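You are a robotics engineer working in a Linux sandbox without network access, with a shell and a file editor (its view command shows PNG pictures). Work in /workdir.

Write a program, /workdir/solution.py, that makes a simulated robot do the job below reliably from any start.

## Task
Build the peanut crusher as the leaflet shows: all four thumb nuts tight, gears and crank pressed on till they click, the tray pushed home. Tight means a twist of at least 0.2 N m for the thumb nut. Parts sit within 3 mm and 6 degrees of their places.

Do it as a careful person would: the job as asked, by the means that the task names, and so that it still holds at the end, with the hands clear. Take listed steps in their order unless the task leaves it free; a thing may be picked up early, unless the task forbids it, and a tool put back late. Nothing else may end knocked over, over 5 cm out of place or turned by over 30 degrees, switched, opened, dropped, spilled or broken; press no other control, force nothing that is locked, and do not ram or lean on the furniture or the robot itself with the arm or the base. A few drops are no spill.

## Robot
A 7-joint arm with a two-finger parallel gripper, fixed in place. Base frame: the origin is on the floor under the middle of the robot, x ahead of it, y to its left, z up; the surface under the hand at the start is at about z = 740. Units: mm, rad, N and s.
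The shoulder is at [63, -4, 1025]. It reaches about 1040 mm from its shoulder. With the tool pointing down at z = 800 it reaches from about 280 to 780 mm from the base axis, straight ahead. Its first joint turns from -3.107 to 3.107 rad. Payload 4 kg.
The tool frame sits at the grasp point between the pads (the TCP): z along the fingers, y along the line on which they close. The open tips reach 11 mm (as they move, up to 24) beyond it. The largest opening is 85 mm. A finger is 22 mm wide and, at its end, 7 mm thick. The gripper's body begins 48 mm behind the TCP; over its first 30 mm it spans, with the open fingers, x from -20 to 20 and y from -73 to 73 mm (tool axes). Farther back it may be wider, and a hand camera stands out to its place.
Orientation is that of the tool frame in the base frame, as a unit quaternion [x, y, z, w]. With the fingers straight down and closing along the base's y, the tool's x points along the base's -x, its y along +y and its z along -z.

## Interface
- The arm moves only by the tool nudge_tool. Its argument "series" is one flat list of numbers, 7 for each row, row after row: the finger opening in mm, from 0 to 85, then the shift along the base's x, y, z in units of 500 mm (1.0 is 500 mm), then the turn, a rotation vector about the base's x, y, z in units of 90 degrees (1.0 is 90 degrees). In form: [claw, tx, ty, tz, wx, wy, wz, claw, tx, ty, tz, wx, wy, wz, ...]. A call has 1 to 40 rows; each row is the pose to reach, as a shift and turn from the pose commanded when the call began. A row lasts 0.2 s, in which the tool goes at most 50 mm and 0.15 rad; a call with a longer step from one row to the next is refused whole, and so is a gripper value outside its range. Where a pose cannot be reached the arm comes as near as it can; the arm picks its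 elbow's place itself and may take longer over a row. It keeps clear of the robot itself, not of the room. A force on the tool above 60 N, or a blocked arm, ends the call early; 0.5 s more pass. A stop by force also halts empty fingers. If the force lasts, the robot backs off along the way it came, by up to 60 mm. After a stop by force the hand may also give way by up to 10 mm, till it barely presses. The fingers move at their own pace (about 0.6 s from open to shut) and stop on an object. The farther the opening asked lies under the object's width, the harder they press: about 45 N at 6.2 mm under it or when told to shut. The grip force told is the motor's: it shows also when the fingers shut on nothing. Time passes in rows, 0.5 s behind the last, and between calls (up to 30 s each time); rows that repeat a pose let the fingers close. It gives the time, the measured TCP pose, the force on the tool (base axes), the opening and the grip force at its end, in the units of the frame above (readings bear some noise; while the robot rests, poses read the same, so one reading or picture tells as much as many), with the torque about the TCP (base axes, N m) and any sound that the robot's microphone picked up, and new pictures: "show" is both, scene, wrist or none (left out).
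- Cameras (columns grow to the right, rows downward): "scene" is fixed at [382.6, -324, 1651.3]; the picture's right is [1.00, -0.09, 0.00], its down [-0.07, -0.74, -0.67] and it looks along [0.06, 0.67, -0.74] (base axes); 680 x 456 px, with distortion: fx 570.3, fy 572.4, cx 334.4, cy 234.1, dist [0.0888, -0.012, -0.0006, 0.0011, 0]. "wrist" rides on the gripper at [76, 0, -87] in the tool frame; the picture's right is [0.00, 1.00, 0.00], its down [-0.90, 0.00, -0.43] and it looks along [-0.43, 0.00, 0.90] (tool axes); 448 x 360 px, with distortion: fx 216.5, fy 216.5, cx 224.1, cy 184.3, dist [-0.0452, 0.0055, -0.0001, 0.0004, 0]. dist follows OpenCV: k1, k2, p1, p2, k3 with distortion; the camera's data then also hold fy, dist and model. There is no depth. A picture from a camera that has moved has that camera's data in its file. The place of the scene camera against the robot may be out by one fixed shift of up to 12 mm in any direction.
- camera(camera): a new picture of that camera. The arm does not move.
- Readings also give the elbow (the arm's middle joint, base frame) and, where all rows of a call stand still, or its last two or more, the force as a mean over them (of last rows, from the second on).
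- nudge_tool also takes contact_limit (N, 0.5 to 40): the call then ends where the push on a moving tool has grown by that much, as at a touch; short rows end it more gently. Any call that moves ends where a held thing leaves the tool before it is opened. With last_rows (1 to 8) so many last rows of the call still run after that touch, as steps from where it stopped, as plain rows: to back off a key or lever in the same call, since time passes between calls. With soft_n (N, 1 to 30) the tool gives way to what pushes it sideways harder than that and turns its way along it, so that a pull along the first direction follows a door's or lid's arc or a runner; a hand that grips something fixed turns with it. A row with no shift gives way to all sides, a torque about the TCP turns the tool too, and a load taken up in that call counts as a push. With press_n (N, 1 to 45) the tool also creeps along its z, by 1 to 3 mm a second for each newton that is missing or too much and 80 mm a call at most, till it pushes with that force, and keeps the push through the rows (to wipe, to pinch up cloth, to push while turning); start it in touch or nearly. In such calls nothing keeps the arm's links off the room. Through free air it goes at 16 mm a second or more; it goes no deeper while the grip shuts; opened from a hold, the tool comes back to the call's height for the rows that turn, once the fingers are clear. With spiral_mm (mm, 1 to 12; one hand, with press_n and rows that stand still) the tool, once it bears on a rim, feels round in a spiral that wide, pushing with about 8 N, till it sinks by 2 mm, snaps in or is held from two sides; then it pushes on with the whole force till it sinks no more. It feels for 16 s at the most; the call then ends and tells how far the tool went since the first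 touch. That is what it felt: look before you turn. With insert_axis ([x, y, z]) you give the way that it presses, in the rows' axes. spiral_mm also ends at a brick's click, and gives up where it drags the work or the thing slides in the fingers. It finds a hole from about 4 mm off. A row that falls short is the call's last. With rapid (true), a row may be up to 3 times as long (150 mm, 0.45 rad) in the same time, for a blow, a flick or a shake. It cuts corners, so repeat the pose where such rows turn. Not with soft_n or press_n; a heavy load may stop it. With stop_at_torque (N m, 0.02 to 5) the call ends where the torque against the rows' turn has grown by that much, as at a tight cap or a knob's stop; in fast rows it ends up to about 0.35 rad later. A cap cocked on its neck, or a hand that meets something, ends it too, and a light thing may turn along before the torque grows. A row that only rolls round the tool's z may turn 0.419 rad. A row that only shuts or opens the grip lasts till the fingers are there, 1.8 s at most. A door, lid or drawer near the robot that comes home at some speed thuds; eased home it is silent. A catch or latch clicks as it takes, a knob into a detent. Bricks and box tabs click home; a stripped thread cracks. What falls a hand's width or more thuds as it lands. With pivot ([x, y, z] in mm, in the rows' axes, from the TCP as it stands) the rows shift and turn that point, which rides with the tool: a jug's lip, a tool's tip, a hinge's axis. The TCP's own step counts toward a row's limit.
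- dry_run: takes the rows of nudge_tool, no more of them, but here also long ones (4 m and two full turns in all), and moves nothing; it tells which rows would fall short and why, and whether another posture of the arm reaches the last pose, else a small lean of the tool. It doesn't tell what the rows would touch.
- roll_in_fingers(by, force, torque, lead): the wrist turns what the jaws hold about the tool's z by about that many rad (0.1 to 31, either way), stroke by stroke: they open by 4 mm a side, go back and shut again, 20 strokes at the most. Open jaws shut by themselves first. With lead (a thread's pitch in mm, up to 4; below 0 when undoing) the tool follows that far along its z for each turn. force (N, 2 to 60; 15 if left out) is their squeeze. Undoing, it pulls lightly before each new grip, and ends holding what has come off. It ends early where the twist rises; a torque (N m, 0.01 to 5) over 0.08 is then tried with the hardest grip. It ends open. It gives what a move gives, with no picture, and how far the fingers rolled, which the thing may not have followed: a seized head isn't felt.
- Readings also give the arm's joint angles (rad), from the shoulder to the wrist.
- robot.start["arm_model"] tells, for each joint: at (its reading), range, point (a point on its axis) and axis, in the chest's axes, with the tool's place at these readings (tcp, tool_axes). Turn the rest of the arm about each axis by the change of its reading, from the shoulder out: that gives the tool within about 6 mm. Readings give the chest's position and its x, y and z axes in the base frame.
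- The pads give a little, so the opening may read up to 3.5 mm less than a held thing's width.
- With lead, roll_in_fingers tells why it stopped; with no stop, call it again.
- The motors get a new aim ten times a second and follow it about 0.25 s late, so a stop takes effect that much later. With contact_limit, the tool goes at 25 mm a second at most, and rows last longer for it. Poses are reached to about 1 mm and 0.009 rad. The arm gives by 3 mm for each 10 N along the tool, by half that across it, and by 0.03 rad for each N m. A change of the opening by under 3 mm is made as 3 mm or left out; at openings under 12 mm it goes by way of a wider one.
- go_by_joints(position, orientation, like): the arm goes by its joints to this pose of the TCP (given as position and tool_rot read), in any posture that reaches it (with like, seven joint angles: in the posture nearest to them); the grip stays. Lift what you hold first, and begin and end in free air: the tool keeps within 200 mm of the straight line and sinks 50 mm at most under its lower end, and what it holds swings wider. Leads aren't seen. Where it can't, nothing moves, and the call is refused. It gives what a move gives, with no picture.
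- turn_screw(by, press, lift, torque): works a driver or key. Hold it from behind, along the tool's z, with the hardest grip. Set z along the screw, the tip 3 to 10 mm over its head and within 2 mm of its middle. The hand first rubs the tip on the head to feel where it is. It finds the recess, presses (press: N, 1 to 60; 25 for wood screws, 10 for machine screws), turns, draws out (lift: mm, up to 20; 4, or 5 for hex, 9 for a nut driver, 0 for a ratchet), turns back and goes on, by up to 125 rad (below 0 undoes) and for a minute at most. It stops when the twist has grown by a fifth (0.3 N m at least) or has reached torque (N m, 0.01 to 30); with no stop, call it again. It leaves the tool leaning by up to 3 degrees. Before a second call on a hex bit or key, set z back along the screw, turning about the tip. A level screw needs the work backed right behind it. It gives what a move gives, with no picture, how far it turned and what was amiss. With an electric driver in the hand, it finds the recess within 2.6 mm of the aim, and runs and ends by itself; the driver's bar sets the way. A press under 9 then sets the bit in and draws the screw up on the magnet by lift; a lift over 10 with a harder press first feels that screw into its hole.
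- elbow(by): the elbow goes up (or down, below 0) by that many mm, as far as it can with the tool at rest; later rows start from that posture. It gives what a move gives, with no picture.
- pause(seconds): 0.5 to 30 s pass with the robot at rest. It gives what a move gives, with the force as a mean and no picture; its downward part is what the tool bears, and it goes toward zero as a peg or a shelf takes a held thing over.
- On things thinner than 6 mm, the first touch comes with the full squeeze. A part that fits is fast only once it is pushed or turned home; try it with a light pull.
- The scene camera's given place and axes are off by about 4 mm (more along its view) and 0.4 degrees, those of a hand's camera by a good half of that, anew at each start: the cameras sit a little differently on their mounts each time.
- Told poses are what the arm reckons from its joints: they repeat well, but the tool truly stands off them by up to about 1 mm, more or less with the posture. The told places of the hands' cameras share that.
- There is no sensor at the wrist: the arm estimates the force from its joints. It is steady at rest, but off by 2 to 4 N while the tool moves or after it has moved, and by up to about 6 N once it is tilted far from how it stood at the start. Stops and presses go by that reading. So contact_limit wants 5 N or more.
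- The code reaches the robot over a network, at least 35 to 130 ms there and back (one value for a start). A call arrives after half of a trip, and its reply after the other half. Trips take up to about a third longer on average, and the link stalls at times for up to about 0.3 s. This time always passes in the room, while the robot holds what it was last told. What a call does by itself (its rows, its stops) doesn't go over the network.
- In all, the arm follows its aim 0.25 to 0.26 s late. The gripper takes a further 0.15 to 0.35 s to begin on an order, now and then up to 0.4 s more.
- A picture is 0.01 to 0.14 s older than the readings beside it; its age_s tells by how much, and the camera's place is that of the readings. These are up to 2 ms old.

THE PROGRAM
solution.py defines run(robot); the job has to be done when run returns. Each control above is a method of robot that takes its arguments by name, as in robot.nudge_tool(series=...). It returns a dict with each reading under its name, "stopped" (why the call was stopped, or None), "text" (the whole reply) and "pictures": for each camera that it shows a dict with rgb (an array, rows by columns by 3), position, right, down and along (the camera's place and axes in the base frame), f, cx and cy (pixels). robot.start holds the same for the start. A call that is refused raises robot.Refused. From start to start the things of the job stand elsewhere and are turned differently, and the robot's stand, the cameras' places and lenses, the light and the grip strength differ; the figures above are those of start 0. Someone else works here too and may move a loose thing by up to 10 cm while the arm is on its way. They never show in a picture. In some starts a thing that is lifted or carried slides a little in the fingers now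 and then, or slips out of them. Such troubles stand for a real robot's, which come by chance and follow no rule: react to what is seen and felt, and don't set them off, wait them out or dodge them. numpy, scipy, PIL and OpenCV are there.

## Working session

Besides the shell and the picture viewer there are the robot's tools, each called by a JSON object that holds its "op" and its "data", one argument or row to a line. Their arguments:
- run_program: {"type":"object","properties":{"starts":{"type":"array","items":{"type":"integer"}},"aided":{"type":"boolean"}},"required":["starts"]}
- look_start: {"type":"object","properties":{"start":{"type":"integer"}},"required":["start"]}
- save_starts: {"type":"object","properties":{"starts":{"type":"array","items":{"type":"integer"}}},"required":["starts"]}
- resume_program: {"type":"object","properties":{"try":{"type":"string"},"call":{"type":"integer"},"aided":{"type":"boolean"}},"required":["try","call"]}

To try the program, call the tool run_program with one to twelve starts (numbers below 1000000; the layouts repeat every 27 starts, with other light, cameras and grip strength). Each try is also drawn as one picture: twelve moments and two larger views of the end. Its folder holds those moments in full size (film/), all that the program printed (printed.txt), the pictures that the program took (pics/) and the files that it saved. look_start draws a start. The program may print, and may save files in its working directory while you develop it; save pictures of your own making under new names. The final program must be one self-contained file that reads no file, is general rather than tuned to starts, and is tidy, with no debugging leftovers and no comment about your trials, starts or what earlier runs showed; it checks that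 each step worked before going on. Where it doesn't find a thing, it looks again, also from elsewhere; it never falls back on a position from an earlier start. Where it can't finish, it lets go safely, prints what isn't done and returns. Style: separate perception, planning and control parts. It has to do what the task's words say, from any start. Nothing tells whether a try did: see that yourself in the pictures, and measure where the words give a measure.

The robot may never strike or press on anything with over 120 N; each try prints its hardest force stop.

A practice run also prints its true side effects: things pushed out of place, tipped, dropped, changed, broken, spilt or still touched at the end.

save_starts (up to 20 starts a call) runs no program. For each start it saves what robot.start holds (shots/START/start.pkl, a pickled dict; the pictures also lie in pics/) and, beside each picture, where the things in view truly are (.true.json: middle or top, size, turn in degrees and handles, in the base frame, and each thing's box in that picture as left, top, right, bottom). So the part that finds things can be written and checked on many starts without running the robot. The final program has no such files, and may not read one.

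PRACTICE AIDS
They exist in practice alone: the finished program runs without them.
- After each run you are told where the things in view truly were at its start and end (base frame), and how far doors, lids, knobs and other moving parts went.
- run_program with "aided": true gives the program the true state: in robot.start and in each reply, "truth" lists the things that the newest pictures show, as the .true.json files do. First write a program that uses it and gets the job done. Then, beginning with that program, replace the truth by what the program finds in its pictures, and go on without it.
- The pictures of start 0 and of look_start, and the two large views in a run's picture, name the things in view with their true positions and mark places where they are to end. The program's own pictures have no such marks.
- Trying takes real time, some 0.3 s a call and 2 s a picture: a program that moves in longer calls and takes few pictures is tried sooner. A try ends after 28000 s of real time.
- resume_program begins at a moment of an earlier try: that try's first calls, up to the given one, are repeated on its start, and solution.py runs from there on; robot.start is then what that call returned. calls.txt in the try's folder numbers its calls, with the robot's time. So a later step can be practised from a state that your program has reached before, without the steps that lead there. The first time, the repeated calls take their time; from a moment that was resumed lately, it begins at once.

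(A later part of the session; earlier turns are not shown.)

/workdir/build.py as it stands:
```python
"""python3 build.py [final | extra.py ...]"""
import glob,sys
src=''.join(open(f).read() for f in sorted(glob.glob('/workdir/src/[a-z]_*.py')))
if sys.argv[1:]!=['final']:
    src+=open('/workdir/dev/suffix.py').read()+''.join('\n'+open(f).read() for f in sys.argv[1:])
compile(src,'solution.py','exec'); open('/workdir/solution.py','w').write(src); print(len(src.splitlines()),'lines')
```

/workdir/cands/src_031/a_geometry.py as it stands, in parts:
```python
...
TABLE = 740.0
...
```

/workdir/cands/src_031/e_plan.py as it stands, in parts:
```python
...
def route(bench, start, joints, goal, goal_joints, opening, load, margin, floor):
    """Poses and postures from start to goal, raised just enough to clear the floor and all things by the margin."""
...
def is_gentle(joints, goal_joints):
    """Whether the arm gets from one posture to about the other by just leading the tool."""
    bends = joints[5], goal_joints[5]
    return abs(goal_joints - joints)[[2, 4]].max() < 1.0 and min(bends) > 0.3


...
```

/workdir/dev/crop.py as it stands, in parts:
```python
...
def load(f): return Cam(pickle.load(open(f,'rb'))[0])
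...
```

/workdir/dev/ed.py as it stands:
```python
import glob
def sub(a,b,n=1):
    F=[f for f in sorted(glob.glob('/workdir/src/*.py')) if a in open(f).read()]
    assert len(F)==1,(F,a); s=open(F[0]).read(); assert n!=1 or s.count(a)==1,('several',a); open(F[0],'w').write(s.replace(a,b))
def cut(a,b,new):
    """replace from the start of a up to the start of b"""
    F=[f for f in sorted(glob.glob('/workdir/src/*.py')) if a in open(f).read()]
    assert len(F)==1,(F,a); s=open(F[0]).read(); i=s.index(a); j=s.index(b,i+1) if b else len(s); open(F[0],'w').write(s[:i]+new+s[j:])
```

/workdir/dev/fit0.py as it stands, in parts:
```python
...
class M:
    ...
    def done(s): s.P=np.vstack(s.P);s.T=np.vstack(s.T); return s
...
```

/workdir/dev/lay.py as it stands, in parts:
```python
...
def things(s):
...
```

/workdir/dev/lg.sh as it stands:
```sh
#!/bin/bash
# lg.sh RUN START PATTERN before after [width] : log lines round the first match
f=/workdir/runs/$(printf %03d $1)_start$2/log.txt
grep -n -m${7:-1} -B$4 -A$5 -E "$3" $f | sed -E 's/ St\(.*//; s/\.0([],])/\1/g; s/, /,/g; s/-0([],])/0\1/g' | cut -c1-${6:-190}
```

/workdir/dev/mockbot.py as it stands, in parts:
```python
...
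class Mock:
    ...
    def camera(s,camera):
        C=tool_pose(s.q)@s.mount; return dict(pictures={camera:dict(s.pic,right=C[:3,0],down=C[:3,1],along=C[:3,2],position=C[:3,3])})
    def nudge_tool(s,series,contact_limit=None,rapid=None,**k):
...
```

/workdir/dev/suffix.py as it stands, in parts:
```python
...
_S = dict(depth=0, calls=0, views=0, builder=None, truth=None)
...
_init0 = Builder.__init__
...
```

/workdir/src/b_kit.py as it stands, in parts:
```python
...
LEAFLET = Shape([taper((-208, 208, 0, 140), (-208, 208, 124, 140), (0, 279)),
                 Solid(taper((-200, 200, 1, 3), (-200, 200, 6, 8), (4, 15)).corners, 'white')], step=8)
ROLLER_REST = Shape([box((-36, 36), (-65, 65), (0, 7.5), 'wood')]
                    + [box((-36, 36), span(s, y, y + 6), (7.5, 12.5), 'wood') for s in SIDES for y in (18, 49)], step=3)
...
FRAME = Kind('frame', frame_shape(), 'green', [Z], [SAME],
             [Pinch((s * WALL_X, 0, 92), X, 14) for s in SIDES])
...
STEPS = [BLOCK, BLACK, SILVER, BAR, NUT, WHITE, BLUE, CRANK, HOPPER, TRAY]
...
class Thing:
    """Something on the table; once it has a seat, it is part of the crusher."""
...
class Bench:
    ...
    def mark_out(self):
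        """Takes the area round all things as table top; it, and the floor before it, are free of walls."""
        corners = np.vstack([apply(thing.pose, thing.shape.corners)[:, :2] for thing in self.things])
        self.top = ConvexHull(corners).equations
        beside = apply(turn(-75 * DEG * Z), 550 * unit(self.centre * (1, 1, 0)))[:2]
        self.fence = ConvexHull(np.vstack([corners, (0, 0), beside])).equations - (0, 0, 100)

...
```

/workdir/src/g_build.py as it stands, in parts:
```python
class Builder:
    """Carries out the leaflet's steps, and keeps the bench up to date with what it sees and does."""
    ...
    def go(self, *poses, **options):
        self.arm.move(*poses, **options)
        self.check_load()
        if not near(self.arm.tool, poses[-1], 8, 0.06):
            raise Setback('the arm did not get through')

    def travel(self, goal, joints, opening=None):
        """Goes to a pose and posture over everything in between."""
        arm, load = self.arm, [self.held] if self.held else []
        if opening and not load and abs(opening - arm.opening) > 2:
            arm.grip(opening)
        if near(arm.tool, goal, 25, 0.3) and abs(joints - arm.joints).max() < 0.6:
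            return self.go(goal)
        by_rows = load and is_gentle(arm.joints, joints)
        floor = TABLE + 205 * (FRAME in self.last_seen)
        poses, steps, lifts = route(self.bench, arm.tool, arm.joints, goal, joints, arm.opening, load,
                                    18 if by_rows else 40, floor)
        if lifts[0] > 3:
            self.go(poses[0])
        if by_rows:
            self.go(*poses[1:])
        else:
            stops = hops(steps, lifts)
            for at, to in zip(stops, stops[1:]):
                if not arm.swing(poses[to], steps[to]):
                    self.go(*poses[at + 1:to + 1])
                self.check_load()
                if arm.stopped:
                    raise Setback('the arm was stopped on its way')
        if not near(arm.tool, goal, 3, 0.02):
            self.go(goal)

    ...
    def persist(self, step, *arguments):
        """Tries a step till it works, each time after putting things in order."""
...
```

```bash
cd /workdir/dev; ./lg.sh 33 172 "slipped" 22 6 260; echo; ./lg.sh 33 166 "did not get through" 14 40 250
```

```text
125- > confirm bearing block@[575.6,160.9,828.7,-97,0.1,-0.1]
126-  view 17
127-  < track_frame [600.5,208.8,739.7,-97.1,0,-0.1] (0.3s) q 0.73 TRUE [601,209,805] yaw -97.0 err [-0.4,-0.2,0.2]
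128-  < seat_in_view [50.5,-18.7,88,0,0,0] (0.0s) q 0.77 off [-0.1,-0.3,0.7] [-1.6,0.4,0.1] TRUE [577,161,840] yaw 83.0 err [-1.2,0,-0.3]
129-> fit bearing block [-50.5,18.7,88,0,0,0]
130- > take bearing block@[428.2,237.5,740.7,69.2,0,0]
131-   #77 t153 2r o39 d[0.1,-0.2,10.7] err[-0.2,0.3,0.4]  p[573.8,161.1,938.1] F[-1.3,0.8,0.1] w39.8 q[0.5,0.6,0.3,1.4,-0.2,1.2,-0.3]
132-   #78 t155 JOINTS err[-0.1,0.1,-0.3] dq0.14  p[510.6,198.7,929.9] F[-0.2,-1.6,1.4] w39.8 q[0.6,0.5,0.2,1.5,-0.1,1.1,-0.6]
133-   #79 t156 JOINTS err[-0.4,0.3,0.1] dq0.02  p[427.8,237.8,839.1] F[0.7,2.1,2.9] w39.8 q[0.6,0.6,0,1.8,0,0.7,-0.9]
134-   view 18
135-   < sight [428.9,238,740.7,67.9,0,0] (0.5s) q 0.73 moved [0.8,0.5,0] TRUE [430,239,752] yaw 68.0 err [-1.1,-1,0.7]
136-  < approach Move(bearing block@[428.9,238,740.7,67.9,0,0]
137-  > close_on bearing block@[428.9,238,740.7,67.9,0,0]
138-   #81 t158 3r o39 d[0.9,0.4,-40] err[0,-0.4,-0.2]  p[429,237.6,798.8] F[-0.5,0.6,0.3] w39.8 q[0.6,0.6,0,1.9,0,0.6,-0.9]
139-   #82 t160 5r o39 d[0,0.1,-30] err[0.6,-0.2,0] {'contact_limit': 10} p[429.5,237.8,769] F[-2.6,1.5,-0.1] w39.8 q[0.6,0.7,0,1.9,0,0.6,-0.9]
140-   #83 t162 4r o14 d[0,0,0] err[0.4,-0.2,0.1]  p[429.5,237.8,769.1] F[-2.7,1.5,0.2] w20.7 q[0.6,0.7,0,1.9,0,0.6,-0.9]
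141-  < close_on True (0.0s) 
142-  #84 t163 3r o14 d[-0.2,0.1,30] err[0.5,0,-0.1]  p[429.4,238,798.9] F[-1.3,0.7,-0.9] w20.7 q[0.6,0.6,0,1.9,0,0.6,-0.9]
143- < take Move(bearing block@[428.9,238,740.7,67.9,0,0]
144- > insert
145-  #85 t164 2r o14 d[0.4,0,17] err[-0.3,0.2,0]  p[429.1,238.2,816] F[-0.3,-0.8,-1.8] w20.7 q[0.6,0.6,0,1.8,0,0.7,-0.9]
146-  #86 t166 10r o14 d[196,18.6,104.4] err[-36.1,4.7,-1.8]  p[589.3,261.3,918.6] F[-1.4,-0.9,0.6] w12.5 q[0.4,0.8,0,1.1,0,1.3,-0.6] HEARD thud STOP stopped in row 8: the held thing left the tool; the commanded pose is now t
147: ! insert Setback a part slipped out of the fingers
148-! fit Setback a part slipped out of the fingers
149-> search bearing block
150- #87 t167 2r o14 d[0,0,0] err[-0.1,0,0.1]  p[589.2,261.3,918.7] F[-1.1,-1,0.8] w12.5 q[0.5,0.8,0,1.1,0,1.3,-0.6] HEARD thud,thud
151- #88 t169 4r o85 d[0,0,0] err[0,0,0.2]  p[589.3,261.3,918.8] F[-1,-0.9,1] w85.0 q[0.5,0.8,0,1.1,0,1.3,-0.6]
152- #89 t176 JOINTS err[0.3,0.1,0.2] dq0.08  p[557.4,319.3,951] F[-1.3,-0.5,0.2] w85.0 q[0.5,0.7,-0.1,1.1,0.1,1.3,1.5]
153- view 19

726-   #421 t1526 4r o4 d[0,0,0] err[0.1,0.1,0.2]  p[482.7,-170.3,785.1] F[0.8,-1.6,-0.1] w12.0 q[-0.5,0.6,0.1,2.2,-2,0.3,-0.7]
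727-  < close_on True (0.0s) 
728-  #422 t1527 3r o4 d[-0.1,-0.1,29.9] err[0,0,-0.5]  p[482.5,-170.5,814.3] F[0.6,-1.1,-2.4] w12.0 q[-0.7,0.6,-0.2,2.2,-1.7,0.1,-1]
729- < take Move(catch tray@[562.5,-174.7,740.1,-93,0,0]
730- > insert
731-  #423 t1529 5r o4 d[0,0,102.6] err[-0.1,-0.1,0.7]  p[482.4,-170.6,918] F[1.5,-2.1,-2.1] w12.0 q[-1.3,0.6,-1.2,2.1,-2.3,-0.5,-0.4]
732-  REFUSED go_by_joints it found no way there; nothing moved
733-  #424 t1531 6r o4 d[13.5,77.1,118.1] err[-0.1,-0.3,0.4]  p[495.9,-93.8,1036] F[2.2,-2.7,-2] w12.0 q[-1.4,0.6,-1.6,1.8,-2.5,-1,0.1]
734-  REFUSED go_by_joints it found no way there; nothing moved
735-  #425 t1533 10r o4 d[-23.6,131.5,18.1] err[-0.2,0.4,-0.3]  p[472.1,38.3,1053.5] F[2.6,-2.6,-0.7] w12.0 q[-1.1,0.8,-1.8,1.8,-2.4,-1.3,0.7]
736-  REFUSED go_by_joints it found no way there; nothing moved
737-  #426 t1538 23r o4 d[-135.4,128.2,-20.8] err[0.4,-0.3,0.4]  p[337.2,165.9,1033.4] F[1.6,-1.9,-2.9] w12.0 q[-0.3,0.9,-1.9,1.7,-2.3,-1.8,2.5]
738-  REFUSED go_by_joints it found no way there; nothing moved
739-  #427 t1541 11r o4 d[6.8,33,7.3] err[-6.2,-13.3,0.8]  p[337.5,185.8,1041.1] F[-0.1,-1.8,-0.9] w12.0 q[0,1,-1.9,1.7,-2.2,-2,3.1] SHORT
740: ! insert Setback the arm did not get through
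741-! fit Setback the arm did not get through
742-> put_down
743- REFUSED go_by_joints it found no way there; nothing moved
744- #428 t1546 22r o4 d[91.4,32.6,-85.1] err[0.1,0,0.2]  p[429,218.4,956.2] F[2.2,-1,-1] w12.0 q[-0.8,1,-1.6,2,-2.4,-0.9,1.5]
745- REFUSED go_by_joints it found no way there; nothing moved
746- #429 t1548 7r o4 d[64.7,-60.8,74.4] err[0.1,0,0.6]  p[493.7,157.6,1031] F[2.4,-0.3,-2.1] w12.0 q[-1,0.8,-1.7,1.9,-2.6,-0.8,1.1]
747- REFUSED go_by_joints it found no way there; nothing moved
748- #430 t1551 13r o4 d[35.2,-232.8,-6.9] err[-0.6,0,0]  p[528.2,-75.1,1023.7] F[2.1,-2.4,-2.3] w12.0 q[-1.4,0.5,-1.4,1.9,-2.7,-0.7,0.3]
749- REFUSED go_by_joints it found no way there; nothing moved
750- #431 t1552 3r o4 d[-8.1,-24.7,-22.1] err[-0.5,0.7,-0.4]  p[520.1,-99.2,1001.2] F[1,-0.8,-1.6] w12.0 q[-1.4,0.5,-1.3,1.9,-2.7,-0.6,0.2]
751- REFUSED go_by_joints it found no way there; nothing moved
752- #432 t1554 6r o4 d[-38,-70.7,-107.1] err[-0.3,0.2,-0.1]  p[482.2,-170.3,894.3] F[1.9,-1,-2.2] w12.0 q[-1.1,0.5,-0.8,2.1,-2.5,-0.3,-0.2]
753- #433 t1555 4r o4 d[0.1,0,-79.6] err[-0.4,0.3,0.1]  p[482.1,-170.2,814.9] F[0.6,-2.2,-0.8] w12.0 q[-0.8,0.6,-0.3,2.2,-2.3,0,-0.4]
754- view 76
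755- < track_grip [-53.5,0,81.3,-90,0.1,151.9] (0.1s) q 0.59 slid [-0.18,-0.05,6.65] [0.1,3.1,0]
756- #435 t1558 9r o4 d[-5.4,0.1,-32.4] err[0.8,0,2.5] {'contact_limit': 6} p[477.9,-170.3,784.9] F[0.7,-3.5,3.2] w12.0 q[-0.6,0.6,-0.1,2.3,-2.5,0.3,-0.2]
757- #436 t1560 4r o30 d[0,0,0] err[-0.2,0.3,0]  p[477.7,-170,784.9] F[1.7,-3.1,-0.4] w29.9 q[-0.6,0.6,-0.1,2.3,-2.5,0.3,-0.2]
758- #437 t1562 5r o30 d[-34,2.1,61.2] err[-1.3,-0.5,-1.9]  p[442.6,-168.6,844.2] F[0.7,-1.8,-1.8] w29.9 q[-0.9,0.5,-0.4,2.3,-2.2,0.1,-0.4]
759-> fit catch tray [0,3.2,12.5,0,0,0]
760- > take catch tray@[563.7,-174.9,740.1,-93,0,0]
761-   #438 t1566 JOINTS err[-0.3,-0.3,0.5] dq0.04  p[453.9,-169.5,848.8] F[0.9,-2.3,-0.5] w29.9 q[-0.6,0.4,0,2.3,-1.3,0.2,-1.4]
762-   view 77
763-   < sight [559.8,-172.9,740.1,-91.5,0,0] (0.9s) q 0.60 moved [-3.9,1.7,0] TRUE [548,-174,760] yaw -93.0 err [-0.2,1.4,0]
764-  < approach Move(catch tray@[559.8,-172.9,740.1,-91.5,0,0]
765-  > close_on catch tray@[559.8,-172.9,740.1,-91.5,0,0]
766-   #440 t1568 3r o30 d[13,-1.3,-36.3] err[0.8,-0.3,0.3]  p[467.9,-170.8,812.3] F[0.6,-2.5,-1] w29.9 q[-0.7,0.5,-0.2,2.2,-1.8,0.1,-0.9]
767-   #441 t1570 5r o30 d[12.5,-0.3,-27.2] err[0.5,-0.2,0] {'contact_limit': 10} p[480.3,-171,784.9] F[0.4,-1.6,1.2] w29.9 q[-0.5,0.6,0,2.2,-2,0.2,-0.7]
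768-   #442 t1572 4r o4 d[0,0,0] err[0.4,-0.2,0.1]  p[480.3,-171.1,785] F[0.6,-2.3,2.2] w12.0 q[-0.5,0.6,0,2.2,-2,0.2,-0.7]
769-  < close_on True (0.0s) 
770-  #443 t1573 3r o4 d[-0.2,0.1,30] err[-0.6,-0.2,-0.4]  p[479.2,-171,814.5] F[0.5,-2.1,-2.8] w12.0 q[-0.9,0.6,-0.4,2.2,-1.8,0,-0.8]
771- < take Move(catch tray@[559.8,-172.9,740.1,-91.5,0,0]
772- > insert
773-  #444 t1575 4r o4 d[-0.5,-0.1,77.6] err[-0.3,0.5,-0.1]  p[478.9,-170.5,892.3] F[1,-1.8,-2.4] w12.0 q[-1.3,0.6,-1.1,2.1,-2.2,-0.5,-0.4]
774-  REFUSED go_by_joints it found no way there; nothing moved
775-  #445 t1577 7r o4 d[29.3,79.1,140.9] err[-0.2,0.4,0.7]  p[508.3,-91.4,1033.9] F[1.9,-2.2,-1.5] w12.0 q[-1.4,0.6,-1.6,1.9,-2.4,-0.9,0.1]
776-  REFUSED go_by_joints it found no way there; nothing moved
777-  #446 t1580 12r o4 d[-21,175.7,17.9] err[-0.4,0.5,0]  p[487,84.4,1051.3] F[2.3,-2.8,-1] w12.0 q[-1,0.8,-1.8,1.8,-2.3,-1.2,0.9]
778-  REFUSED go_by_joints it found no way there; nothing moved
779-  #447 t1585 23r o4 d[-155,111.7,-28.9] err[0.3,0.4,0.2]  p[332.6,196.1,1022.5] F[0.1,-1.5,-2.9] w12.0 q[-0.2,1,-1.9,1.8,-2.3,-1.8,2.6]
780-  REFUSED go_by_joints it found no way there; nothing moved
```

View /workdir/runs/033_start172/film.png

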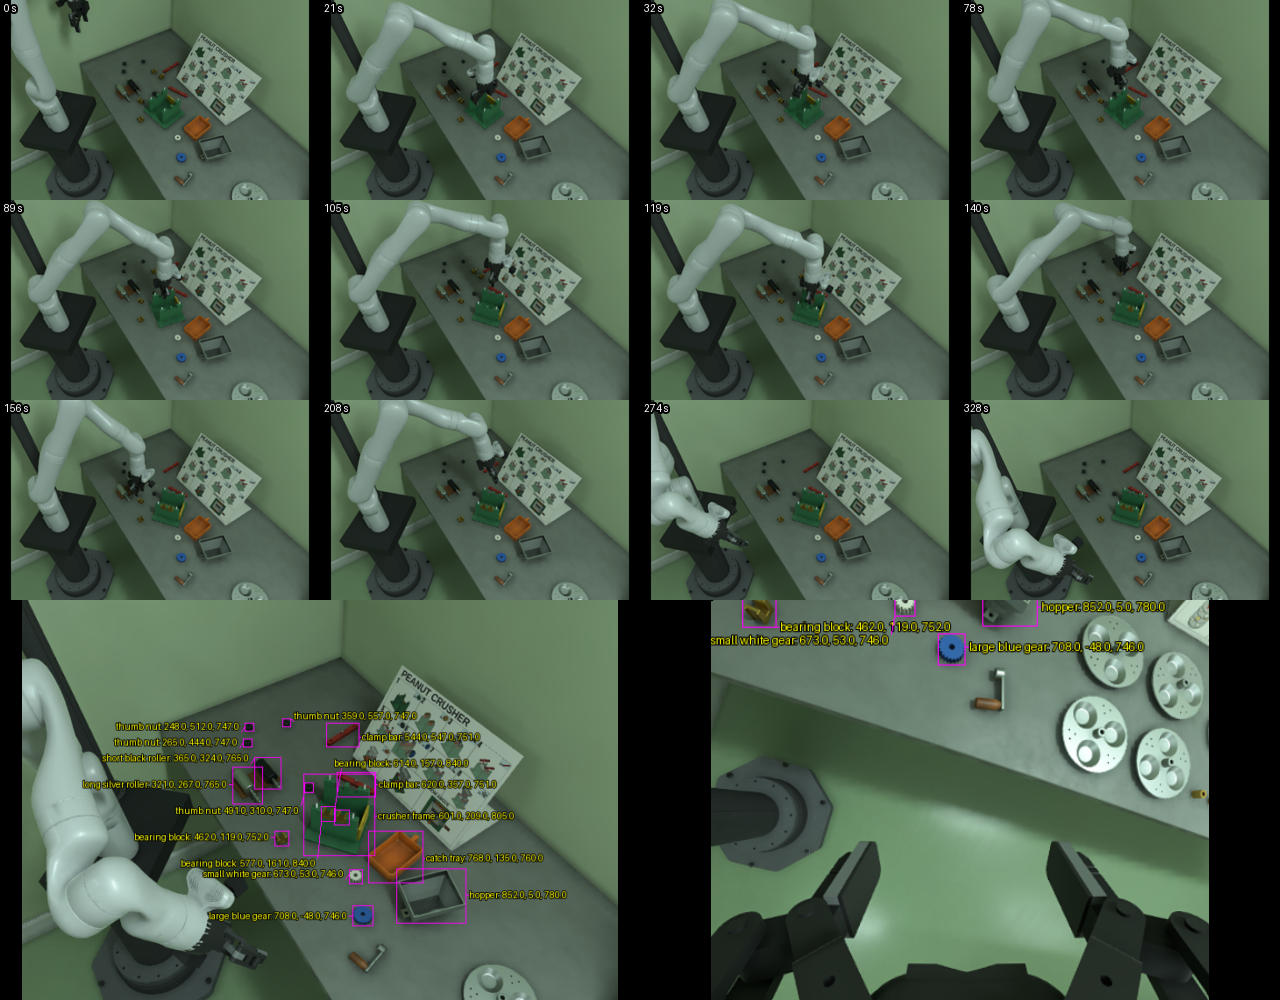

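```bash
cd /workdir/dev && sed -n '712,730p' ../runs/033_start166/log.txt | cut -c1-420; echo ...; awk 'NR>800' ../runs/033_start166/log.txt | sed -E 's/\.0([],])/\1/g; s/, /,/g' | grep -n -A24 "> fit catch" | tail -62 | cut -c1-330; grep -c REFUSED ../runs/03[013]_start*/log.txt | grep -v ":0"
```

```text
   < track_grip [0.7, -57.3, 39.5, 179.5, -0.5, -179.8] (0.1s) q 0.65 slid [0.54, -0.11, -2.95] [-0.2, 0.5, -0.5]
   #412 t1504 9r o0 d[0.3, -0.7, -37.1] err[0.0, 0.2, 7.1] {'contact_limit': 6} p[621.0, -177.3, 782.5] F[-0.2, -1.3, -0.4] w2.8 q[-0.3, 0.9, 0.0, 1.3, 0.0, 0.9, 1.8] STOP stopped in row 9: the force on the tool changed by as much as was asked; th
   #413 t1505 4r o21 d[0.0, 0.0, 0.0] err[0.0, 0.0, 0.1]  p[621.0, -177.3, 782.6] F[0.0, -1.5, -0.5] w20.7 q[-0.3, 0.9, 0.0, 1.3, 0.0, 0.9, 1.8]
   #414 t1507 5r o21 d[0.0, 0.8, 70.1] err[-0.0, 0.0, 0.2]  p[621.0, -176.5, 852.8] F[0.4, -0.7, -1.2] w20.7 q[-0.3, 0.8, -0.0, 1.2, 0.0, 1.1, 1.8]
 > take catch tray@[563.8, -173.6, 740.0, -93.0, 0.0, 0.0]
   #415 t1508 4r o30 d[0.0, 0.0, 0.0] err[-0.0, -0.1, 0.2]  p[621.0, -176.6, 852.8] F[0.6, -0.5, -1.2] w29.9 q[-0.3, 0.8, -0.0, 1.2, 0.0, 1.1, 1.8]
   #416 t1517 JOINTS err[-0.2, -0.2, 0.5] dq0.03  p[505.0, -152.0, 856.3] F[0.0, -2.7, -1.5] w29.9 q[-0.5, 0.5, 0.0, 2.1, -1.1, 0.3, -1.0]
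   #417 t1519 JOINTS err[0.4, -0.2, 0.0] dq0.02  p[454.7, -168.0, 848.3] F[1.5, -1.7, -1.2] w29.9 q[-0.5, 0.4, 0.0, 2.3, -1.2, 0.2, -1.4]
   view 75
   < sight [562.5, -174.7, 740.1, -93.0, -0.0, 0.0] (0.9s) q 0.62 moved [-1.3, -1.0, 0.0] TRUE [551.0, -175.0, 760.0] yaw -93.0 err [-0.5, 1.0, 0.0]
  < approach Move(catch tray@[562.5, -174.7, 740.1, -93.0, -0.0, 0.0] St([482.5, -170.5, 784.8, 177.0, 25.0, -180.0] q[-0.5, 0.5, 0.0, 2.2, -1.6, 0.2, -1.1] o30 c1.5 b[]) St([459.4, 124.9, 797.4, 138.4, 25.0, 180.0] q[1.0, 0.6, 0.0, 2.1, 0.8, 0.6, 0.7] o30 c1.4 b[])) (0.9s) 
  > close_on catch tray@[562.5, -174.7, 740.1, -93.0, -0.0, 0.0] St([482.5, -170.5, 784.8, 177.0, 25.0, -180.0] q[-0.5, 0.5, 0.0, 2.2, -1.6, 0.2, -1.1] o30 c1.5 b[])
   #419 t1522 3r o30 d[15.4, -1.9, -36.3] err[0.2, 0.2, -0.0]  p[470.0, -169.6, 812.0] F[-0.2, -2.6, -1.5] w29.9 q[-0.6, 0.5, -0.1, 2.3, -1.8, 0.2, -0.9]
   #420 t1524 5r o30 d[12.7, -0.7, -27.2] err[0.3, 0.2, 0.2] {'contact_limit': 10} p[482.8, -170.3, 785.0] F[0.5, -1.2, -1.0] w29.9 q[-0.5, 0.6, 0.1, 2.2, -2.0, 0.3, -0.7]
   #421 t1526 4r o4 d[0.0, 0.0, 0.0] err[0.1, 0.1, 0.2]  p[482.7, -170.3, 785.1] F[0.8, -1.6, -0.1] w12.0 q[-0.5, 0.6, 0.1, 2.2, -2.0, 0.3, -0.7]
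  < close_on True (0.0s) 
  #422 t1527 3r o4 d[-0.1, -0.1, 29.9] err[-0.0, -0.0, -0.5]  p[482.5, -170.5, 814.3] F[0.6, -1.1, -2.4] w12.0 q[-0.7, 0.6, -0.2, 2.2, -1.7, 0.1, -1.0]
 < take Move(catch tray@[562.5, -174.7, 740.1, -93.0, -0.0, 0.0] St([482.5, -170.5, 784.8, 177.0, 25.0, -180.0] q[-0.5, 0.5, 0.0, 2.2, -1.6, 0.2, -1.1] o30 c1.5 b[]) St([459.4, 124.9, 797.4, 138.4, 25.0, 180.0] q[1.0, 0.6, 0.0, 2.1, 0.8, 0.6, 0.7] o30 c1.4 b[])) (1.0s) 
 > insert St([459.4, 124.9, 797.4, 138.4, 25.0, 180.0] q[1.0, 0.6, 0.0, 2.1, 0.8, 0.6, 0.7] o30 c1.4 b[]) [0.0, 3.2, 12.5, 0.0, 0.0, 0.0]
...
1:> fit catch tray [0,3.2,12.5,0,0,0]
2- > take catch tray@[560.5,-173.3,740.1,-91.5,-0,0]
3-   #459 t1610 JOINTS err[-0.2,-0.2,0.3] dq0.04  p[465.7,-179.8,853.2] F[2,-3.2,-0.1] w29.2 q[-0.6,0.4,-0.1,2.3,-1.5,0.2,-1.2]
4-   #460 t1612 JOINTS err[0.2,-0.3,0.6] dq0.02  p[451.1,-170.8,848.9] F[2.5,-2.6,-0.6] w29.2 q[-0.6,0.4,0,2.3,-1.2,0.2,-1.4]
5-   view 79
6-   < sight [560.7,-172.4,739.9,-90.8,0,0.1] (0.8s) q 0.64 moved [0.2,0.8,-0.1] TRUE [548,-173,760] yaw -92.0 err [0.7,0.8,-0.1]
7-  < approach Move(catch tray@[560.7,-172.4,739.9,-90.8,0,0.1] St([480.7,-171.3,784.7,179.2,25.1,180] q[-0.5,0.5,0,2.2,-1.6,0.2,-1.1] o30 c1.5 b[]) St([459.4,124.9,797.4,138.4,25,180] q[1,0.6,0,2.1,0.8,0.6,0.7] o30 c1.4 b[])) (0.9s) 
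8-  > close_on catch tray@[560.7,-172.4,739.9,-90.8,0,0.1] St([480.7,-171.3,784.7,179.2,25.1,180] q[-0.5,0.5,0,2.2,-1.6,0.2,-1.1] o30 c1.5 b[])
9-   #462 t1614 3r o30 d[17,-0.5,-36.6] err[0,0.4,-0.2]  p[468,-170.7,811.7] F[1.4,-3.4,-0.8] w29.2 q[-0.7,0.5,-0.2,2.2,-1.7,0.1,-0.9]
10-   #463 t1616 5r o30 d[12.7,-0.3,-27.1] err[0.6,-0.8,-0.1] {'contact_limit': 10} p[481.3,-172.1,784.6] F[0.4,-1.1,-0.7] w29.2 q[-0.5,0.6,0,2.2,-2,0.2,-0.7]
11-   #464 t1618 4r o4 d[0,0,0] err[0.5,-0.7,0]  p[481.3,-172.1,784.7] F[0.7,-1.4,-0.3] w12.0 q[-0.5,0.6,0,2.2,-2,0.2,-0.7]
12-  < close_on True (0.0s) 
13-  #465 t1619 4r o4 d[-0.2,0.3,30] err[-0.2,-0.1,0.4]  p[480.5,-171.4,815.1] F[1.6,-1.6,-2.6] w12.0 q[-0.9,0.6,-0.5,2.2,-1.8,-0,-0.9]
14- < take Move(catch tray@[560.7,-172.4,739.9,-90.8,0,0.1] St([480.7,-171.3,784.7,179.2,25.1,180] q[-0.5,0.5,0,2.2,-1.6,0.2,-1.1] o30 c1.5 b[]) St([459.4,124.9,797.4,138.4,25,180] q[1,0.6,0,2.1,0.8,0.6,0.7] o30 c1.4 b[])) (0.9s) 
15- > insert St([459.4,124.9,797.4,138.4,25,180] q[1,0.6,0,2.1,0.8,0.6,0.7] o30 c1.4 b[]) [0,3.2,12.5,0,0,0]
16-  #466 t1621 4r o4 d[-0.2,-0.1,77] err[-0.4,0.5,0.5]  p[480.1,-170.9,892.3] F[1.5,-0.9,-2.6] w12.0 q[-1.3,0.6,-1.1,2.1,-2.2,-0.4,-0.4]
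17-  REFUSED go_by_joints it found no way there; nothing moved
18-  #467 t1623 7r o4 d[29.2,77.4,140.9] err[-0.4,0.3,0.2]  p[509.2,-93.6,1033] F[2.5,-2.9,-1.6] w12.0 q[-1.4,0.6,-1.6,1.9,-2.4,-0.9,0.1]
19-  REFUSED go_by_joints it found no way there; nothing moved
20-  #468 t1626 12r o4 d[-18.6,174.2,18.2] err[0.2,0.3,-0]  p[491.1,80.6,1051] F[2.4,-3.3,-1.5] w12.0 q[-1,0.8,-1.8,1.8,-2.3,-1.2,0.9]
21-  REFUSED go_by_joints it found no way there; nothing moved
22-  #469 t1631 22r o4 d[-158.2,116,-30.6] err[0.2,-0.2,0.1]  p[333,196.2,1020.5] F[1,-0.5,-1.7] w12.0 q[-0.2,1,-1.9,1.8,-2.3,-1.8,2.6]
23-  REFUSED go_by_joints it found no way there; nothing moved
24-  #470 t1633 11r o4 d[10.8,14.1,18.9] err[-11.3,-9.9,-10.4]  p[332.3,200.5,1028.9] F[-1,-2.1,-1.6] w12.0 q[0,1,-2,1.8,-2.2,-2.1,3.1] SHORT
25- ! insert Setback the arm did not get through
--
44:> fit catch tray [0,3.2,12.5,0,0,0]
45- > take catch tray@[561.7,-173.2,739.9,-90.8,0,0.1]
46-   #481 t1658 JOINTS err[-0.1,-0.4,0.5] dq0.01  p[451.8,-172.1,848.6] F[2.8,-3.3,0] w29.2 q[-0.6,0.4,0,2.3,-1.2,0.2,-1.4]
47-   view 81
48-   < sight [560,-171.2,739.9,-89.3,0,0.1] (0.8s) q 0.64 moved [-1.7,1.7,-0.1] TRUE [548,-173,760] yaw -91.0 err [-0,1.6,-0.2]
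49-  < approach Move(catch tray@[560,-171.2,739.9,-89.3,0,0.1] St([479.9,-172.2,784.6,-179.3,25.1,180] q[-0.5,0.5,0,2.2,-1.5,0.2,-1.1] o30 c1.4 b[]) St([459.4,124.9,797.4,138.4,25,180] q[1,0.6,0,2.1,0.8,0.6,0.7] o30 c1.4 b[])) (0.9s) 
50-  > close_on catch tray@[560,-171.2,739.9,-89.3,0,0.1] St([479.9,-172.2,784.6,-179.3,25.1,180] q[-0.5,0.5,0,2.2,-1.5,0.2,-1.1] o30 c1.4 b[])
51-   #483 t1660 3r o30 d[15.3,-0.6,-36.5] err[-0,0,0.2]  p[467.2,-172.3,811.9] F[0.3,-2.2,-0.1] w29.2 q[-0.7,0.5,-0.2,2.2,-1.6,0.1,-0.9]
52-   #484 t1662 5r o30 d[12.7,0.1,-27.2] err[0.2,-0,-0.1] {'contact_limit': 10} p[480.1,-172.2,784.5] F[1.8,-2.3,-0.6] w29.2 q[-0.6,0.6,-0,2.2,-2,0.2,-0.7]
53-   #485 t1664 4r o4 d[0,0,0] err[0.1,-0,0]  p[480.1,-172.2,784.6] F[2.2,-2.6,0.4] w12.0 q[-0.6,0.6,-0,2.2,-1.9,0.2,-0.7]
54-  < close_on True (0.0s) 
55-  #486 t1665 4r o4 d[-0.1,0,30] err[0.1,-0.3,-0.5]  p[480,-172.5,814.1] F[2.1,-0.8,-2] w12.0 q[-0.7,0.6,-0.2,2.2,-1.5,0.1,-1.1]
56- < take Move(catch tray@[560,-171.2,739.9,-89.3,0,0.1] St([479.9,-172.2,784.6,-179.3,25.1,180] q[-0.5,0.5,0,2.2,-1.5,0.2,-1.1] o30 c1.4 b[]) St([459.4,124.9,797.4,138.4,25,180] q[1,0.6,0,2.1,0.8,0.6,0.7] o30 c1.4 b[])) (0.9s) 
57- > insert St([459.4,124.9,797.4,138.4,25,180] q[1,0.6,0,2.1,0.8,0.6,0.7] o30 c1.4 b[]) [0,3.2,12.5,0,0,0]
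58-  #487 t1667 5r o4 d[0.1,-0.3,112.1] err[-0.4,0.1,-0.3]  p[479.6,-172.4,926.3] F[0.8,-2.4,-1.9] w12.0 q[-0.2,0.3,0.4,2.1,-0.7,0.5,-1.9]
59-  #488 t1669 JOINTS err[-0.1,0.2,0.5] dq0.98  p[490.9,-102.3,1035] F[2.4,-3,-3] w12.0 q[0.3,0.1,0.8,1.9,-0.5,0.9,-1.9]
60-  #489 t1672 JOINTS err[0.1,0.4,0.1] dq0.75  p[463.9,36.8,1050.5] F[1.6,-2.5,-1.2] w12.0 q[-0.1,0.1,0,1.8,-0.3,1.1,-1.3]
61-  #490 t1678 JOINTS err[-0.1,-0.5,0.3] dq0.83  p[336.9,160.7,1033.2] F[1.5,-2,-2] w12.0 q[0.7,0.1,0.1,1.8,0.1,1.4,0.4]
62-  #491 t1681 JOINTS err[-0.3,0.1,0] dq0.68  p[345.5,201,1038.8] F[-0.3,-3.6,-2] w12.0 q[1.3,0.2,0.5,1.8,0.3,1.3,1.2]
63-  #492 t1682 JOINTS err[0.4,-0,-0.2] dq0.60  p[351.4,221.2,1030.3] F[-0.5,-2.2,-2.1] w12.0 q[1.3,0.2,0.4,1.8,0.4,1.2,1.3]
64-  #493 t1684 9r o4 d[-0.1,0,-226.1] err[0.2,0.3,0]  p[351.2,221.5,804.4] F[0.4,-3,-1] w12.0 q[1.3,0.6,0.4,2.1,0.5,0.5,1]
65-   view 82
66-   < track_grip [-50.9,-0,79.8,-90.1,-0,151.2] (0.1s) q 0.54 slid [2.48,-0.02,5.4] [-0,3.8,-0.1]
67-   < track_frame [516.8,73.9,740,-131.6,-0,0] (0.9s) q 0.12 TRUE [517,74,805] yaw -132.0 err [-0.2,-0.1,0.5]
68-  < aim St([457.2,127.1,797.9,138.3,28.8,180] q[1,0.6,0,2.1,0.8,0.6,0.7] o30 c1.4 b[]) (1.9s) 
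../runs/031_start153/log.txt:2
../runs/033_start166/log.txt:27
../runs/033_start170/log.txt:1
```

```bash
cd /workdir/dev && python3 - <<'EOF'
from ed import *
sub('''        by_rows = load and is_gentle(arm.joints, joints)
        floor = TABLE + 205 * (FRAME in self.last_seen)
        poses, steps, lifts = route(self.bench, arm.tool, arm.joints, goal, joints, arm.opening, load,
                                    18 if by_rows else 40, floor)
        if lifts[0] > 3:
            self.go(poses[0])
''','''        floor = TABLE + 205 * (FRAME in self.last_seen)
        for _ in range(3):    # the arm may change its posture as it rises, which calls for another route
            by_rows = load and is_gentle(arm.joints, joints)
            poses, steps, lifts = route(self.bench, arm.tool, arm.joints, goal, joints, arm.opening, load,
                                        18 if by_rows else 40, floor)
            if lifts[0] > 3:
                self.go(poses[0])
            if abs(arm.joints - steps[0])[::2].max() < 0.5:
                break
''')
EOF
cat > mkresume.py <<'EOF'
"""mkresume.py RUN START VIEW FIRST_STEP_INDEX [LAST] -> dev/x_resume.py; resume at the printed call"""
import pickle,sys,base64
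run,start,n,first=map(int,sys.argv[1:5]); last=int(sys.argv[5]) if len(sys.argv)>5 else 9
d=pickle.load(open(f'/workdir/runs/{run:03d}_start{start}/v{n:03d}.pkl','rb')); s0=pickle.load(open(f'/workdir/runs/{run:03d}_start{start}/start.pkl','rb'))
L=lambda x:None if x is None else x.tolist()
open('/workdir/dev/x_resume.py','w').write(f'''
_D=dict(mount={L(d['mount'])},grey={L(d['grey'])},centre={L(d['centre'])},things={[(a,L(b),L(c)) for a,b,c in d['things']]})
def _init(self, robot):
    pics={{c:robot.r.camera(camera=c)['pictures'][c] for c in ('scene','wrist')}}
    robot.start=dict(robot.r.nudge_tool(series=[{min(d['width'],85)},0,0,0,0,0,0],show='none')); robot.start['pictures']=pics
    _init0(self, robot); _S['builder']=self; self.arm.opening={min(d['width'],85)}
Builder.__init__=_init
def _build(self):
    K={{k.name:k for k in STEPS+[FRAME]}}; b=self.bench; A=lambda x:None if x is None else np.array(x); b.centre=A(_D['centre'])
    b.things=[Thing(K[n].shape,A(p),K[n],A(s),s is not None) if n in K else Thing(LEAFLET if n=='leaflet' else ROLLER_REST,A(p)) for n,p,s in _D['things']]
    b.frame=b.things[0]; b.mark_out(); self.arm.lens.mount=A(_D['mount']); self.arm.lens.grey=A(_D['grey']).astype(np.float32)
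    self.done=STEPS[:{first}]+STEPS[{last}+1:]
    for kind in STEPS[{first}:{last}+1]:
        for seat in kind.seats: self.persist(self.fit,kind,seat)
        self.done.append(kind)
Builder.build=_build
''')
print('resume at call',d['call'])
EOF
python3 mkresume.py 33 166 75 9 && cd .. && python3 build.py dev/x_resume.py; cd dev; ./lg.sh 33 170 "REFUSED" 4 4 230; ./lg.sh 31 153 "REFUSED" 4 6 230
```

```text
resume at call 418
2291 lines
708- < take Move(catch tray@[720,145,739.8,9.7,0,0.1]
709- > insert
710-  #407 t1465 6r o4 d[-0.1,-0.1,144.4] err[-0.1,0.2,0.3]  p[733.2,66.1,959.2] F[0.2,-0.4,-0.5] w12.0 q[-0.1,1.2,0,0.3,-0.4,1.8,-1.4]
711-  #408 t1467 JOINTS err[0.3,0,0.8] dq0.58  p[690.1,104.7,1035.9] F[-0.5,-0.5,2.2] w12.0 q[0,1.1,-0.2,0.2,-0.1,2,-1.3]
712:  REFUSED go_by_joints it found no way there; nothing moved
713-  #409 t1470 11r o4 d[-79.8,105.1,35.8] err[-0.3,-0.1,-0.5]  p[609.7,209.7,1070.6] F[-0.1,0,-0.4] w12.0 q[0.3,0.9,-0.2,0.4,0.1,2,-0.5]
714-  #410 t1473 JOINTS err[0.1,0.5,0.7] dq0.69  p[534.9,263.7,1062.2] F[-0.1,-0.4,-2.2] w12.0 q[0.8,0.7,0.4,0.9,-0.1,1.7,0.3]
715-  #411 t1477 JOINTS err[-0.4,0.5,0.3] dq0.54  p[346.1,347,1028.8] F[0,-1.2,-0.8] w12.0 q[1.2,0.3,0,1.6,0.4,1.2,1.5]
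716-  #412 t1479 9r o4 d[0.1,-0.1,-224.2] err[0.1,-0.4,-0.2]  p[346.6,346.1,804.2] F[-2.3,0.1,-1.3] w12.0 q[1.3,0.7,0.1,1.9,0.6,0.6,1.1]
536-   #302 t1146 2r o17 d[-0.1,-0.1,16.7] err[-0.2,-0.5,-0.3]  p[611.8,-82,814.7] F[-1.4,-2.9,1.7] w24.8 q[-0.5,1.1,-0.3,1,-0.2,1.4,-0.9]
537-   #303 t1147 JOINTS err[0.5,0.2,-0.4] dq0.15  p[623,-194.4,816.2] F[-2.2,0.9,1.6] w24.8 q[-0.5,1,-0.2,1.1,0,1.2,-0.8]
538-   #304 t1151 JOINTS err[-0.2,0,-0.1] dq0.45  p[716.4,-346.3,932.8] F[-0.4,2.5,-1.8] w24.8 q[-0.8,0.8,-0.5,1.4,0.6,0.4,-0.2]
539-   #305 t1152 JOINTS err[-0.4,-0.4,0.1] dq0.69  p[723.5,-307.8,953.3] F[0.1,1.8,-2.7] w24.8 q[-1,0.8,-0.7,1.4,0.6,0.4,0.1]
540:   REFUSED go_by_joints it found no way there; nothing moved
541-   #306 t1154 4r o17 d[-10.2,57.3,-22.8] err[-0.3,-0.2,0.2]  p[713.4,-250.3,930.6] F[-1.6,-0.6,-0.8] w24.8 q[-1.1,0.9,-1,1.5,0.7,0.3,0.3]
542-   REFUSED go_by_joints it found no way there; nothing moved
543-   #307 t1156 10r o17 d[-99.6,153.6,-122.9] err[-0.4,0.4,0.1]  p[613.6,-96.2,807.7] F[-1.3,-1.1,0.8] w24.8 q[-1.3,1.5,-1.3,1.8,0.8,0.5,0.9]
544-   #308 t1158 2r o17 d[0.1,-0.1,-12.8] err[0.3,-0.2,-0.2]  p[614.3,-96.8,794.6] F[-0.7,-2.5,2.2] w24.8 q[-1.3,1.5,-1.3,1.7,0.8,0.4,0.9]
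545-   view 56
546-   < track_grip [-12.1,-0.2,25.8,-97.8,13,-122.2] (0.1s) q 0.78 slid [-0.83,-0.22,-1.42] [0.2,-3.7,0.1]
```

```bash
cd /workdir/dev && for s in 164 166 167; do ./lg.sh 33 $s "was missed" 14 8 200 | grep -vE "JOINTS|view"; echo; done
```

```text
286-   #163 t326 3r o34 d[-0.1,-0.1,-35.2] err[-0.3,-0.1,-0.2]  p[597.9,301.3,840.9] F[-0.1,1,-1] w33.9 q[0.5,0.9,0,1.1,0,1.1,-0.1]
288-   < sight [597.9,301.9,741,114.3,0,0] (0.5s) q 0.83 moved [-0.2,0.4,0.2] TRUE [597,303,751] yaw -66.0 err [0.9,-1.1,0.8]
289-  < approach Move(clamp bar@[597.9,301.9,741,114.3,0,0]
290-  > close_on clamp bar@[597.9,301.9,741,114.3,0,0]
291-   #165 t328 3r o34 d[-0.2,0.4,-39.8] err[-0.4,0,0.1]  p[597.6,301.9,801.4] F[-0.5,1.4,-0.9] w33.9 q[0.5,1,0,1.1,0,1.1,-0.1]
292-   #166 t330 5r o34 d[0.1,0,-30] err[-0.3,0,0] {'contact_limit': 10} p[597.6,301.9,771.3] F[-0.5,1.6,-0.1] w33.9 q[0.5,1,0,1.2,0,1,-0.1]
293-   #167 t332 4r o9 d[0,0,0] err[-0.3,0,0.1]  p[597.6,301.9,771.4] F[0.3,1.5,-0.3] w8.3 q[0.5,1,0,1.2,0,1,-0.1]
294-   #168 t334 4r o34 d[0,0,0] err[-0.2,0,0.1]  p[597.6,301.9,771.4] F[0.3,1.5,-0.3] w34.4 q[0.5,1,0,1.2,0,1,-0.1]
295-   #169 t335 5r o34 d[-0.1,-0.1,70.1] err[0.5,-0.2,-0.1]  p[598.1,301.6,841.3] F[0.1,0.3,-0.3] w34.4 q[0.5,0.9,0,1.1,0,1.1,-0.1]
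296-  < close_on False (0.0s) 
297: ! take Setback the clamp bar was missed
298-! fit Setback the clamp bar was missed
299-> search clamp bar
300- #170 t337 4r o34 d[0.4,-0.1,68.6] err[0.1,0.2,-0.2]  p[598.2,301.8,909.8] F[0.8,0.3,-0.2] w34.4 q[0.5,0.8,0,1,0,1.3,-0.1]
301- #171 t339 4r o85 d[0,0,0] err[0.1,0.2,-0.2]  p[598.2,301.8,909.8] F[0.8,0.3,-0.2] w85.1 q[0.5,0.8,0,1,0,1.3,-0.1]

337-> fit clamp bar [-50.5,0,112,0,0,0]
338- > take clamp bar@[592.3,346.8,740,99.3,0,0]
342-   < sight [591.7,346.6,740.3,99.4,0,0] (0.5s) q 0.75 moved [-0.6,-0.2,0.3] TRUE [592,346,751] yaw 99.0 err [-0.3,0.6,0]
343-  < approach Move(clamp bar@[591.7,346.6,740.3,99.4,0,0]
344-  > close_on clamp bar@[591.7,346.6,740.3,99.4,0,0]
345-   #199 t403 3r o34 d[-0.5,-0.3,-39.8] err[0,0.3,0.6]  p[591.7,346.9,801.1] F[0.5,-1.2,-1.2] w34.5 q[0.6,1,0,1,0,1.1,-0.4]
346-   #200 t405 5r o34 d[0,-0.1,-30.1] err[0.3,0.1,0.1] {'contact_limit': 10} p[592,346.7,770.6] F[0.1,-2,0.3] w34.5 q[0.6,1,0,1.1,0,1,-0.4]
347-   #201 t406 4r o9 d[0,0,0] err[0.1,0,0.1]  p[591.9,346.7,770.6] F[0,-2.1,0.2] w8.7 q[0.6,1,0,1.1,0,1,-0.4]
348-   #202 t408 4r o34 d[0,0,0] err[0.1,0,0.1]  p[591.9,346.7,770.6] F[0,-2.2,0.3] w34.0 q[0.6,1,0,1.1,0,1,-0.4]
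349-   #203 t410 5r o34 d[0.1,0.2,70] err[-0.1,0.3,0.3]  p[591.8,347.1,840.9] F[-0.1,-0.3,-1.6] w34.0 q[0.6,1,0,1,0,1.2,-0.4]
350-  < close_on False (0.0s) 
351: ! take Setback the clamp bar was missed
352-! fit Setback the clamp bar was missed
353-> search clamp bar
354- #204 t411 4r o34 d[-0.1,0.2,69.3] err[0.5,0,0.6]  p[592.3,347.1,910.6] F[0.9,-0.4,-0.5] w34.0 q[0.6,0.9,0,0.9,0,1.4,-0.4]
355- #205 t414 4r o85 d[0,0,0] err[0.4,0.1,0.2]  p[592.3,347.2,910.3] F[1.1,-0.2,-0.7] w85.1 q[0.6,0.9,0,0.9,0,1.4,-0.4]

168-   #98 t201 4r o39 d[19.9,-4.9,-0.3] err[0.2,0.1,0]  p[230.8,237.4,838.8] F[2.9,0.4,-0.6] w39.6 q[0.7,0.4,0,2.2,-0.3,0.7,-0.7]
170-   < sight [210.5,242.5,740.9,76,0,0] (0.4s) q 0.64 moved [0.2,0.2,0] TRUE [210,243,752] yaw 76.0 err [0.5,-0.5,0.9]
171-   #100 t203 4r o39 d[-20.1,5.1,0.4] err[0,-0.2,0.2]  p[210.5,242.2,839.4] F[1.1,-1.2,-0.3] w39.6 q[1.1,0.3,0.2,2.3,-0.1,0.5,-1.1]
173-   < sight [210.5,242.4,740.9,75.8,-0.1,0.1] (0.4s) q 0.67 moved [0,-0.1,0] TRUE [210,243,752] yaw 76.0 err [0.5,-0.6,0.9]
174-  < approach Move(bearing block@[210.5,242.4,740.9,75.8,-0.1,0.1]
175-  > close_on bearing block@[210.5,242.4,740.9,75.8,-0.1,0.1]
176-   #102 t205 3r o39 d[0,0,-40] err[-0.2,-0.2,0.1]  p[210.3,242.1,799.3] F[0.1,-1.5,-0.3] w39.6 q[1.1,0.4,0.1,2.4,-0.1,0.3,-1.1]
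177-   #103 t207 5r o39 d[0,0.1,-30] err[-0.4,-0.5,0] {'contact_limit': 10} p[210.1,241.8,769.2] F[0.9,-0.5,0.1] w39.6 q[1.1,0.5,0.1,2.4,-0.2,0.2,-1.1]
178-   #104 t209 4r o14 d[0,0,0] err[-0.3,-0.4,0.1]  p[210.1,241.8,769.3] F[1,-0.6,0.1] w13.7 q[1.1,0.5,0.1,2.4,-0.2,0.2,-1.1]
179-   #105 t211 4r o39 d[0,0,0] err[-0.2,-0.3,0.1]  p[210.1,241.8,769.3] F[0.9,-0.9,0.1] w39.6 q[1.1,0.5,0.1,2.4,-0.2,0.2,-1.1]
180-   #106 t212 5r o39 d[-0.1,-0.6,70.1] err[0.5,0.6,0]  p[210.7,242.1,839.3] F[0.6,-0.5,0.2] w39.6 q[1.1,0.3,0.2,2.3,-0.1,0.5,-1.1]
181-  < close_on False (0.0s) 
182: ! take Setback the bearing block was missed
183-! fit Setback the bearing block was missed
184-> search bearing block
185- #107 t214 4r o39 d[0.4,0.5,70.7] err[0.2,0.2,-0.1]  p[210.9,242.3,909.9] F[-0.6,-1,0.8] w39.6 q[1.2,0.1,0.2,2.2,0,0.8,-1.2]
186- #108 t216 4r o85 d[0,0,0] err[0.2,0.3,0.1]  p[210.9,242.4,910.1] F[-0.9,-1.3,0.3] w84.7 q[1.2,0.1,0.2,2.2,0,0.8,-1.2]
```

{"op": "resume_program", "data": {
  "try": "033_start166",
  "call": 418,
  "aided": true
}}

```text
start 166: the program ran to its end; ended at 1659 s after 83 calls; force stops 0; side effects: none; picture: runs/034_start166/film.png
truly, at the start (base frame, mm): crusher frame middle [445.0, 39.0, 805.0], turned 38.0 degrees; bearing block middle [287.0, -106.0, 752.0], turned -179.0 degrees; bearing block middle [463.0, 494.0, 752.0], turned 118.0 degrees; bearing block middle [364.0, 376.0, 752.0], turned -88.0 degrees; bearing block middle [398.0, 456.0, 752.0], turned -89.0 degrees; long silver roller middle [407.0, 254.0, 765.0], turned -172.0 degrees; short black roller middle [477.0, 272.0, 765.0], turned -172.0 degrees; clamp bar middle [483.0, 393.0, 751.0], turned -96.0 degrees; clamp bar middle [593.0, 166.0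, 751.0], turned 9.0 degrees; hopper middle [566.0, -270.0, 780.0], turned -82.0 degrees; catch tray middle [507.0, -134.0, 760.0], turned -94.0 degrees; thumb nut middle [533.0, 509.0, 747.0], turned -148.0 degrees; thumb nut middle [717.0, 235.0, 747.0], turned 137.0 degrees; thumb nut middle [312.0, 314.0, 747.0], turned 161.0 degrees; thumb nut middle [618.0, 405.0, 747.0], turned -15.0 degrees; small white gear middle [408.0, -245.0, 746.0], turned -60.0 degrees
truly, at the end (base frame, mm): crusher frame middle [517.0, 74.0, 805.0], turned -132.0 degrees; bearing block middle [537.0, 124.0, 840.0], turned -132.0 degrees; bearing block middle [470.0, 48.0, 840.0], turned -132.0 degrees; long silver roller middle [494.0, 75.0, 841.0], turned 138.0 degrees; short black roller middle [527.0, 56.0, 841.0], turned 138.0 degrees; clamp bar middle [484.0, 37.0, 863.0], turned -132.0 degrees; clamp bar middle [550.0, 112.0, 863.0], turned 49.0 degrees; hopper middle [517.0, 73.0, 901.0], turned 48.0 degrees; catch tray middle [511.0, 80.0, 772.0], turned -132.0 degrees; thumb nut middle [587.0, 79.0, 871.0], turned 152.0 degrees; thumb nut middle [515.0, 143.0, 871.0], turned 123.0 degrees; thumb nut middle [520.0, 4.0, 871.0], turned 93.0 degrees; thumb nut middle [448.0, 68.0, 871.0], turned -62.0 degrees; small white gear middle [457.0, 34.0, 841.0], turned 138.0 degrees; large blue gear middle [485.0, 9.0, 841.0], turned -42.0 degrees; crank middle [434.0, 8.0, 813.0], turned 137.0 degrees
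Trying again: the arm did not get through.
Trying again: the arm did not get through.
The peanut crusher is built.
```

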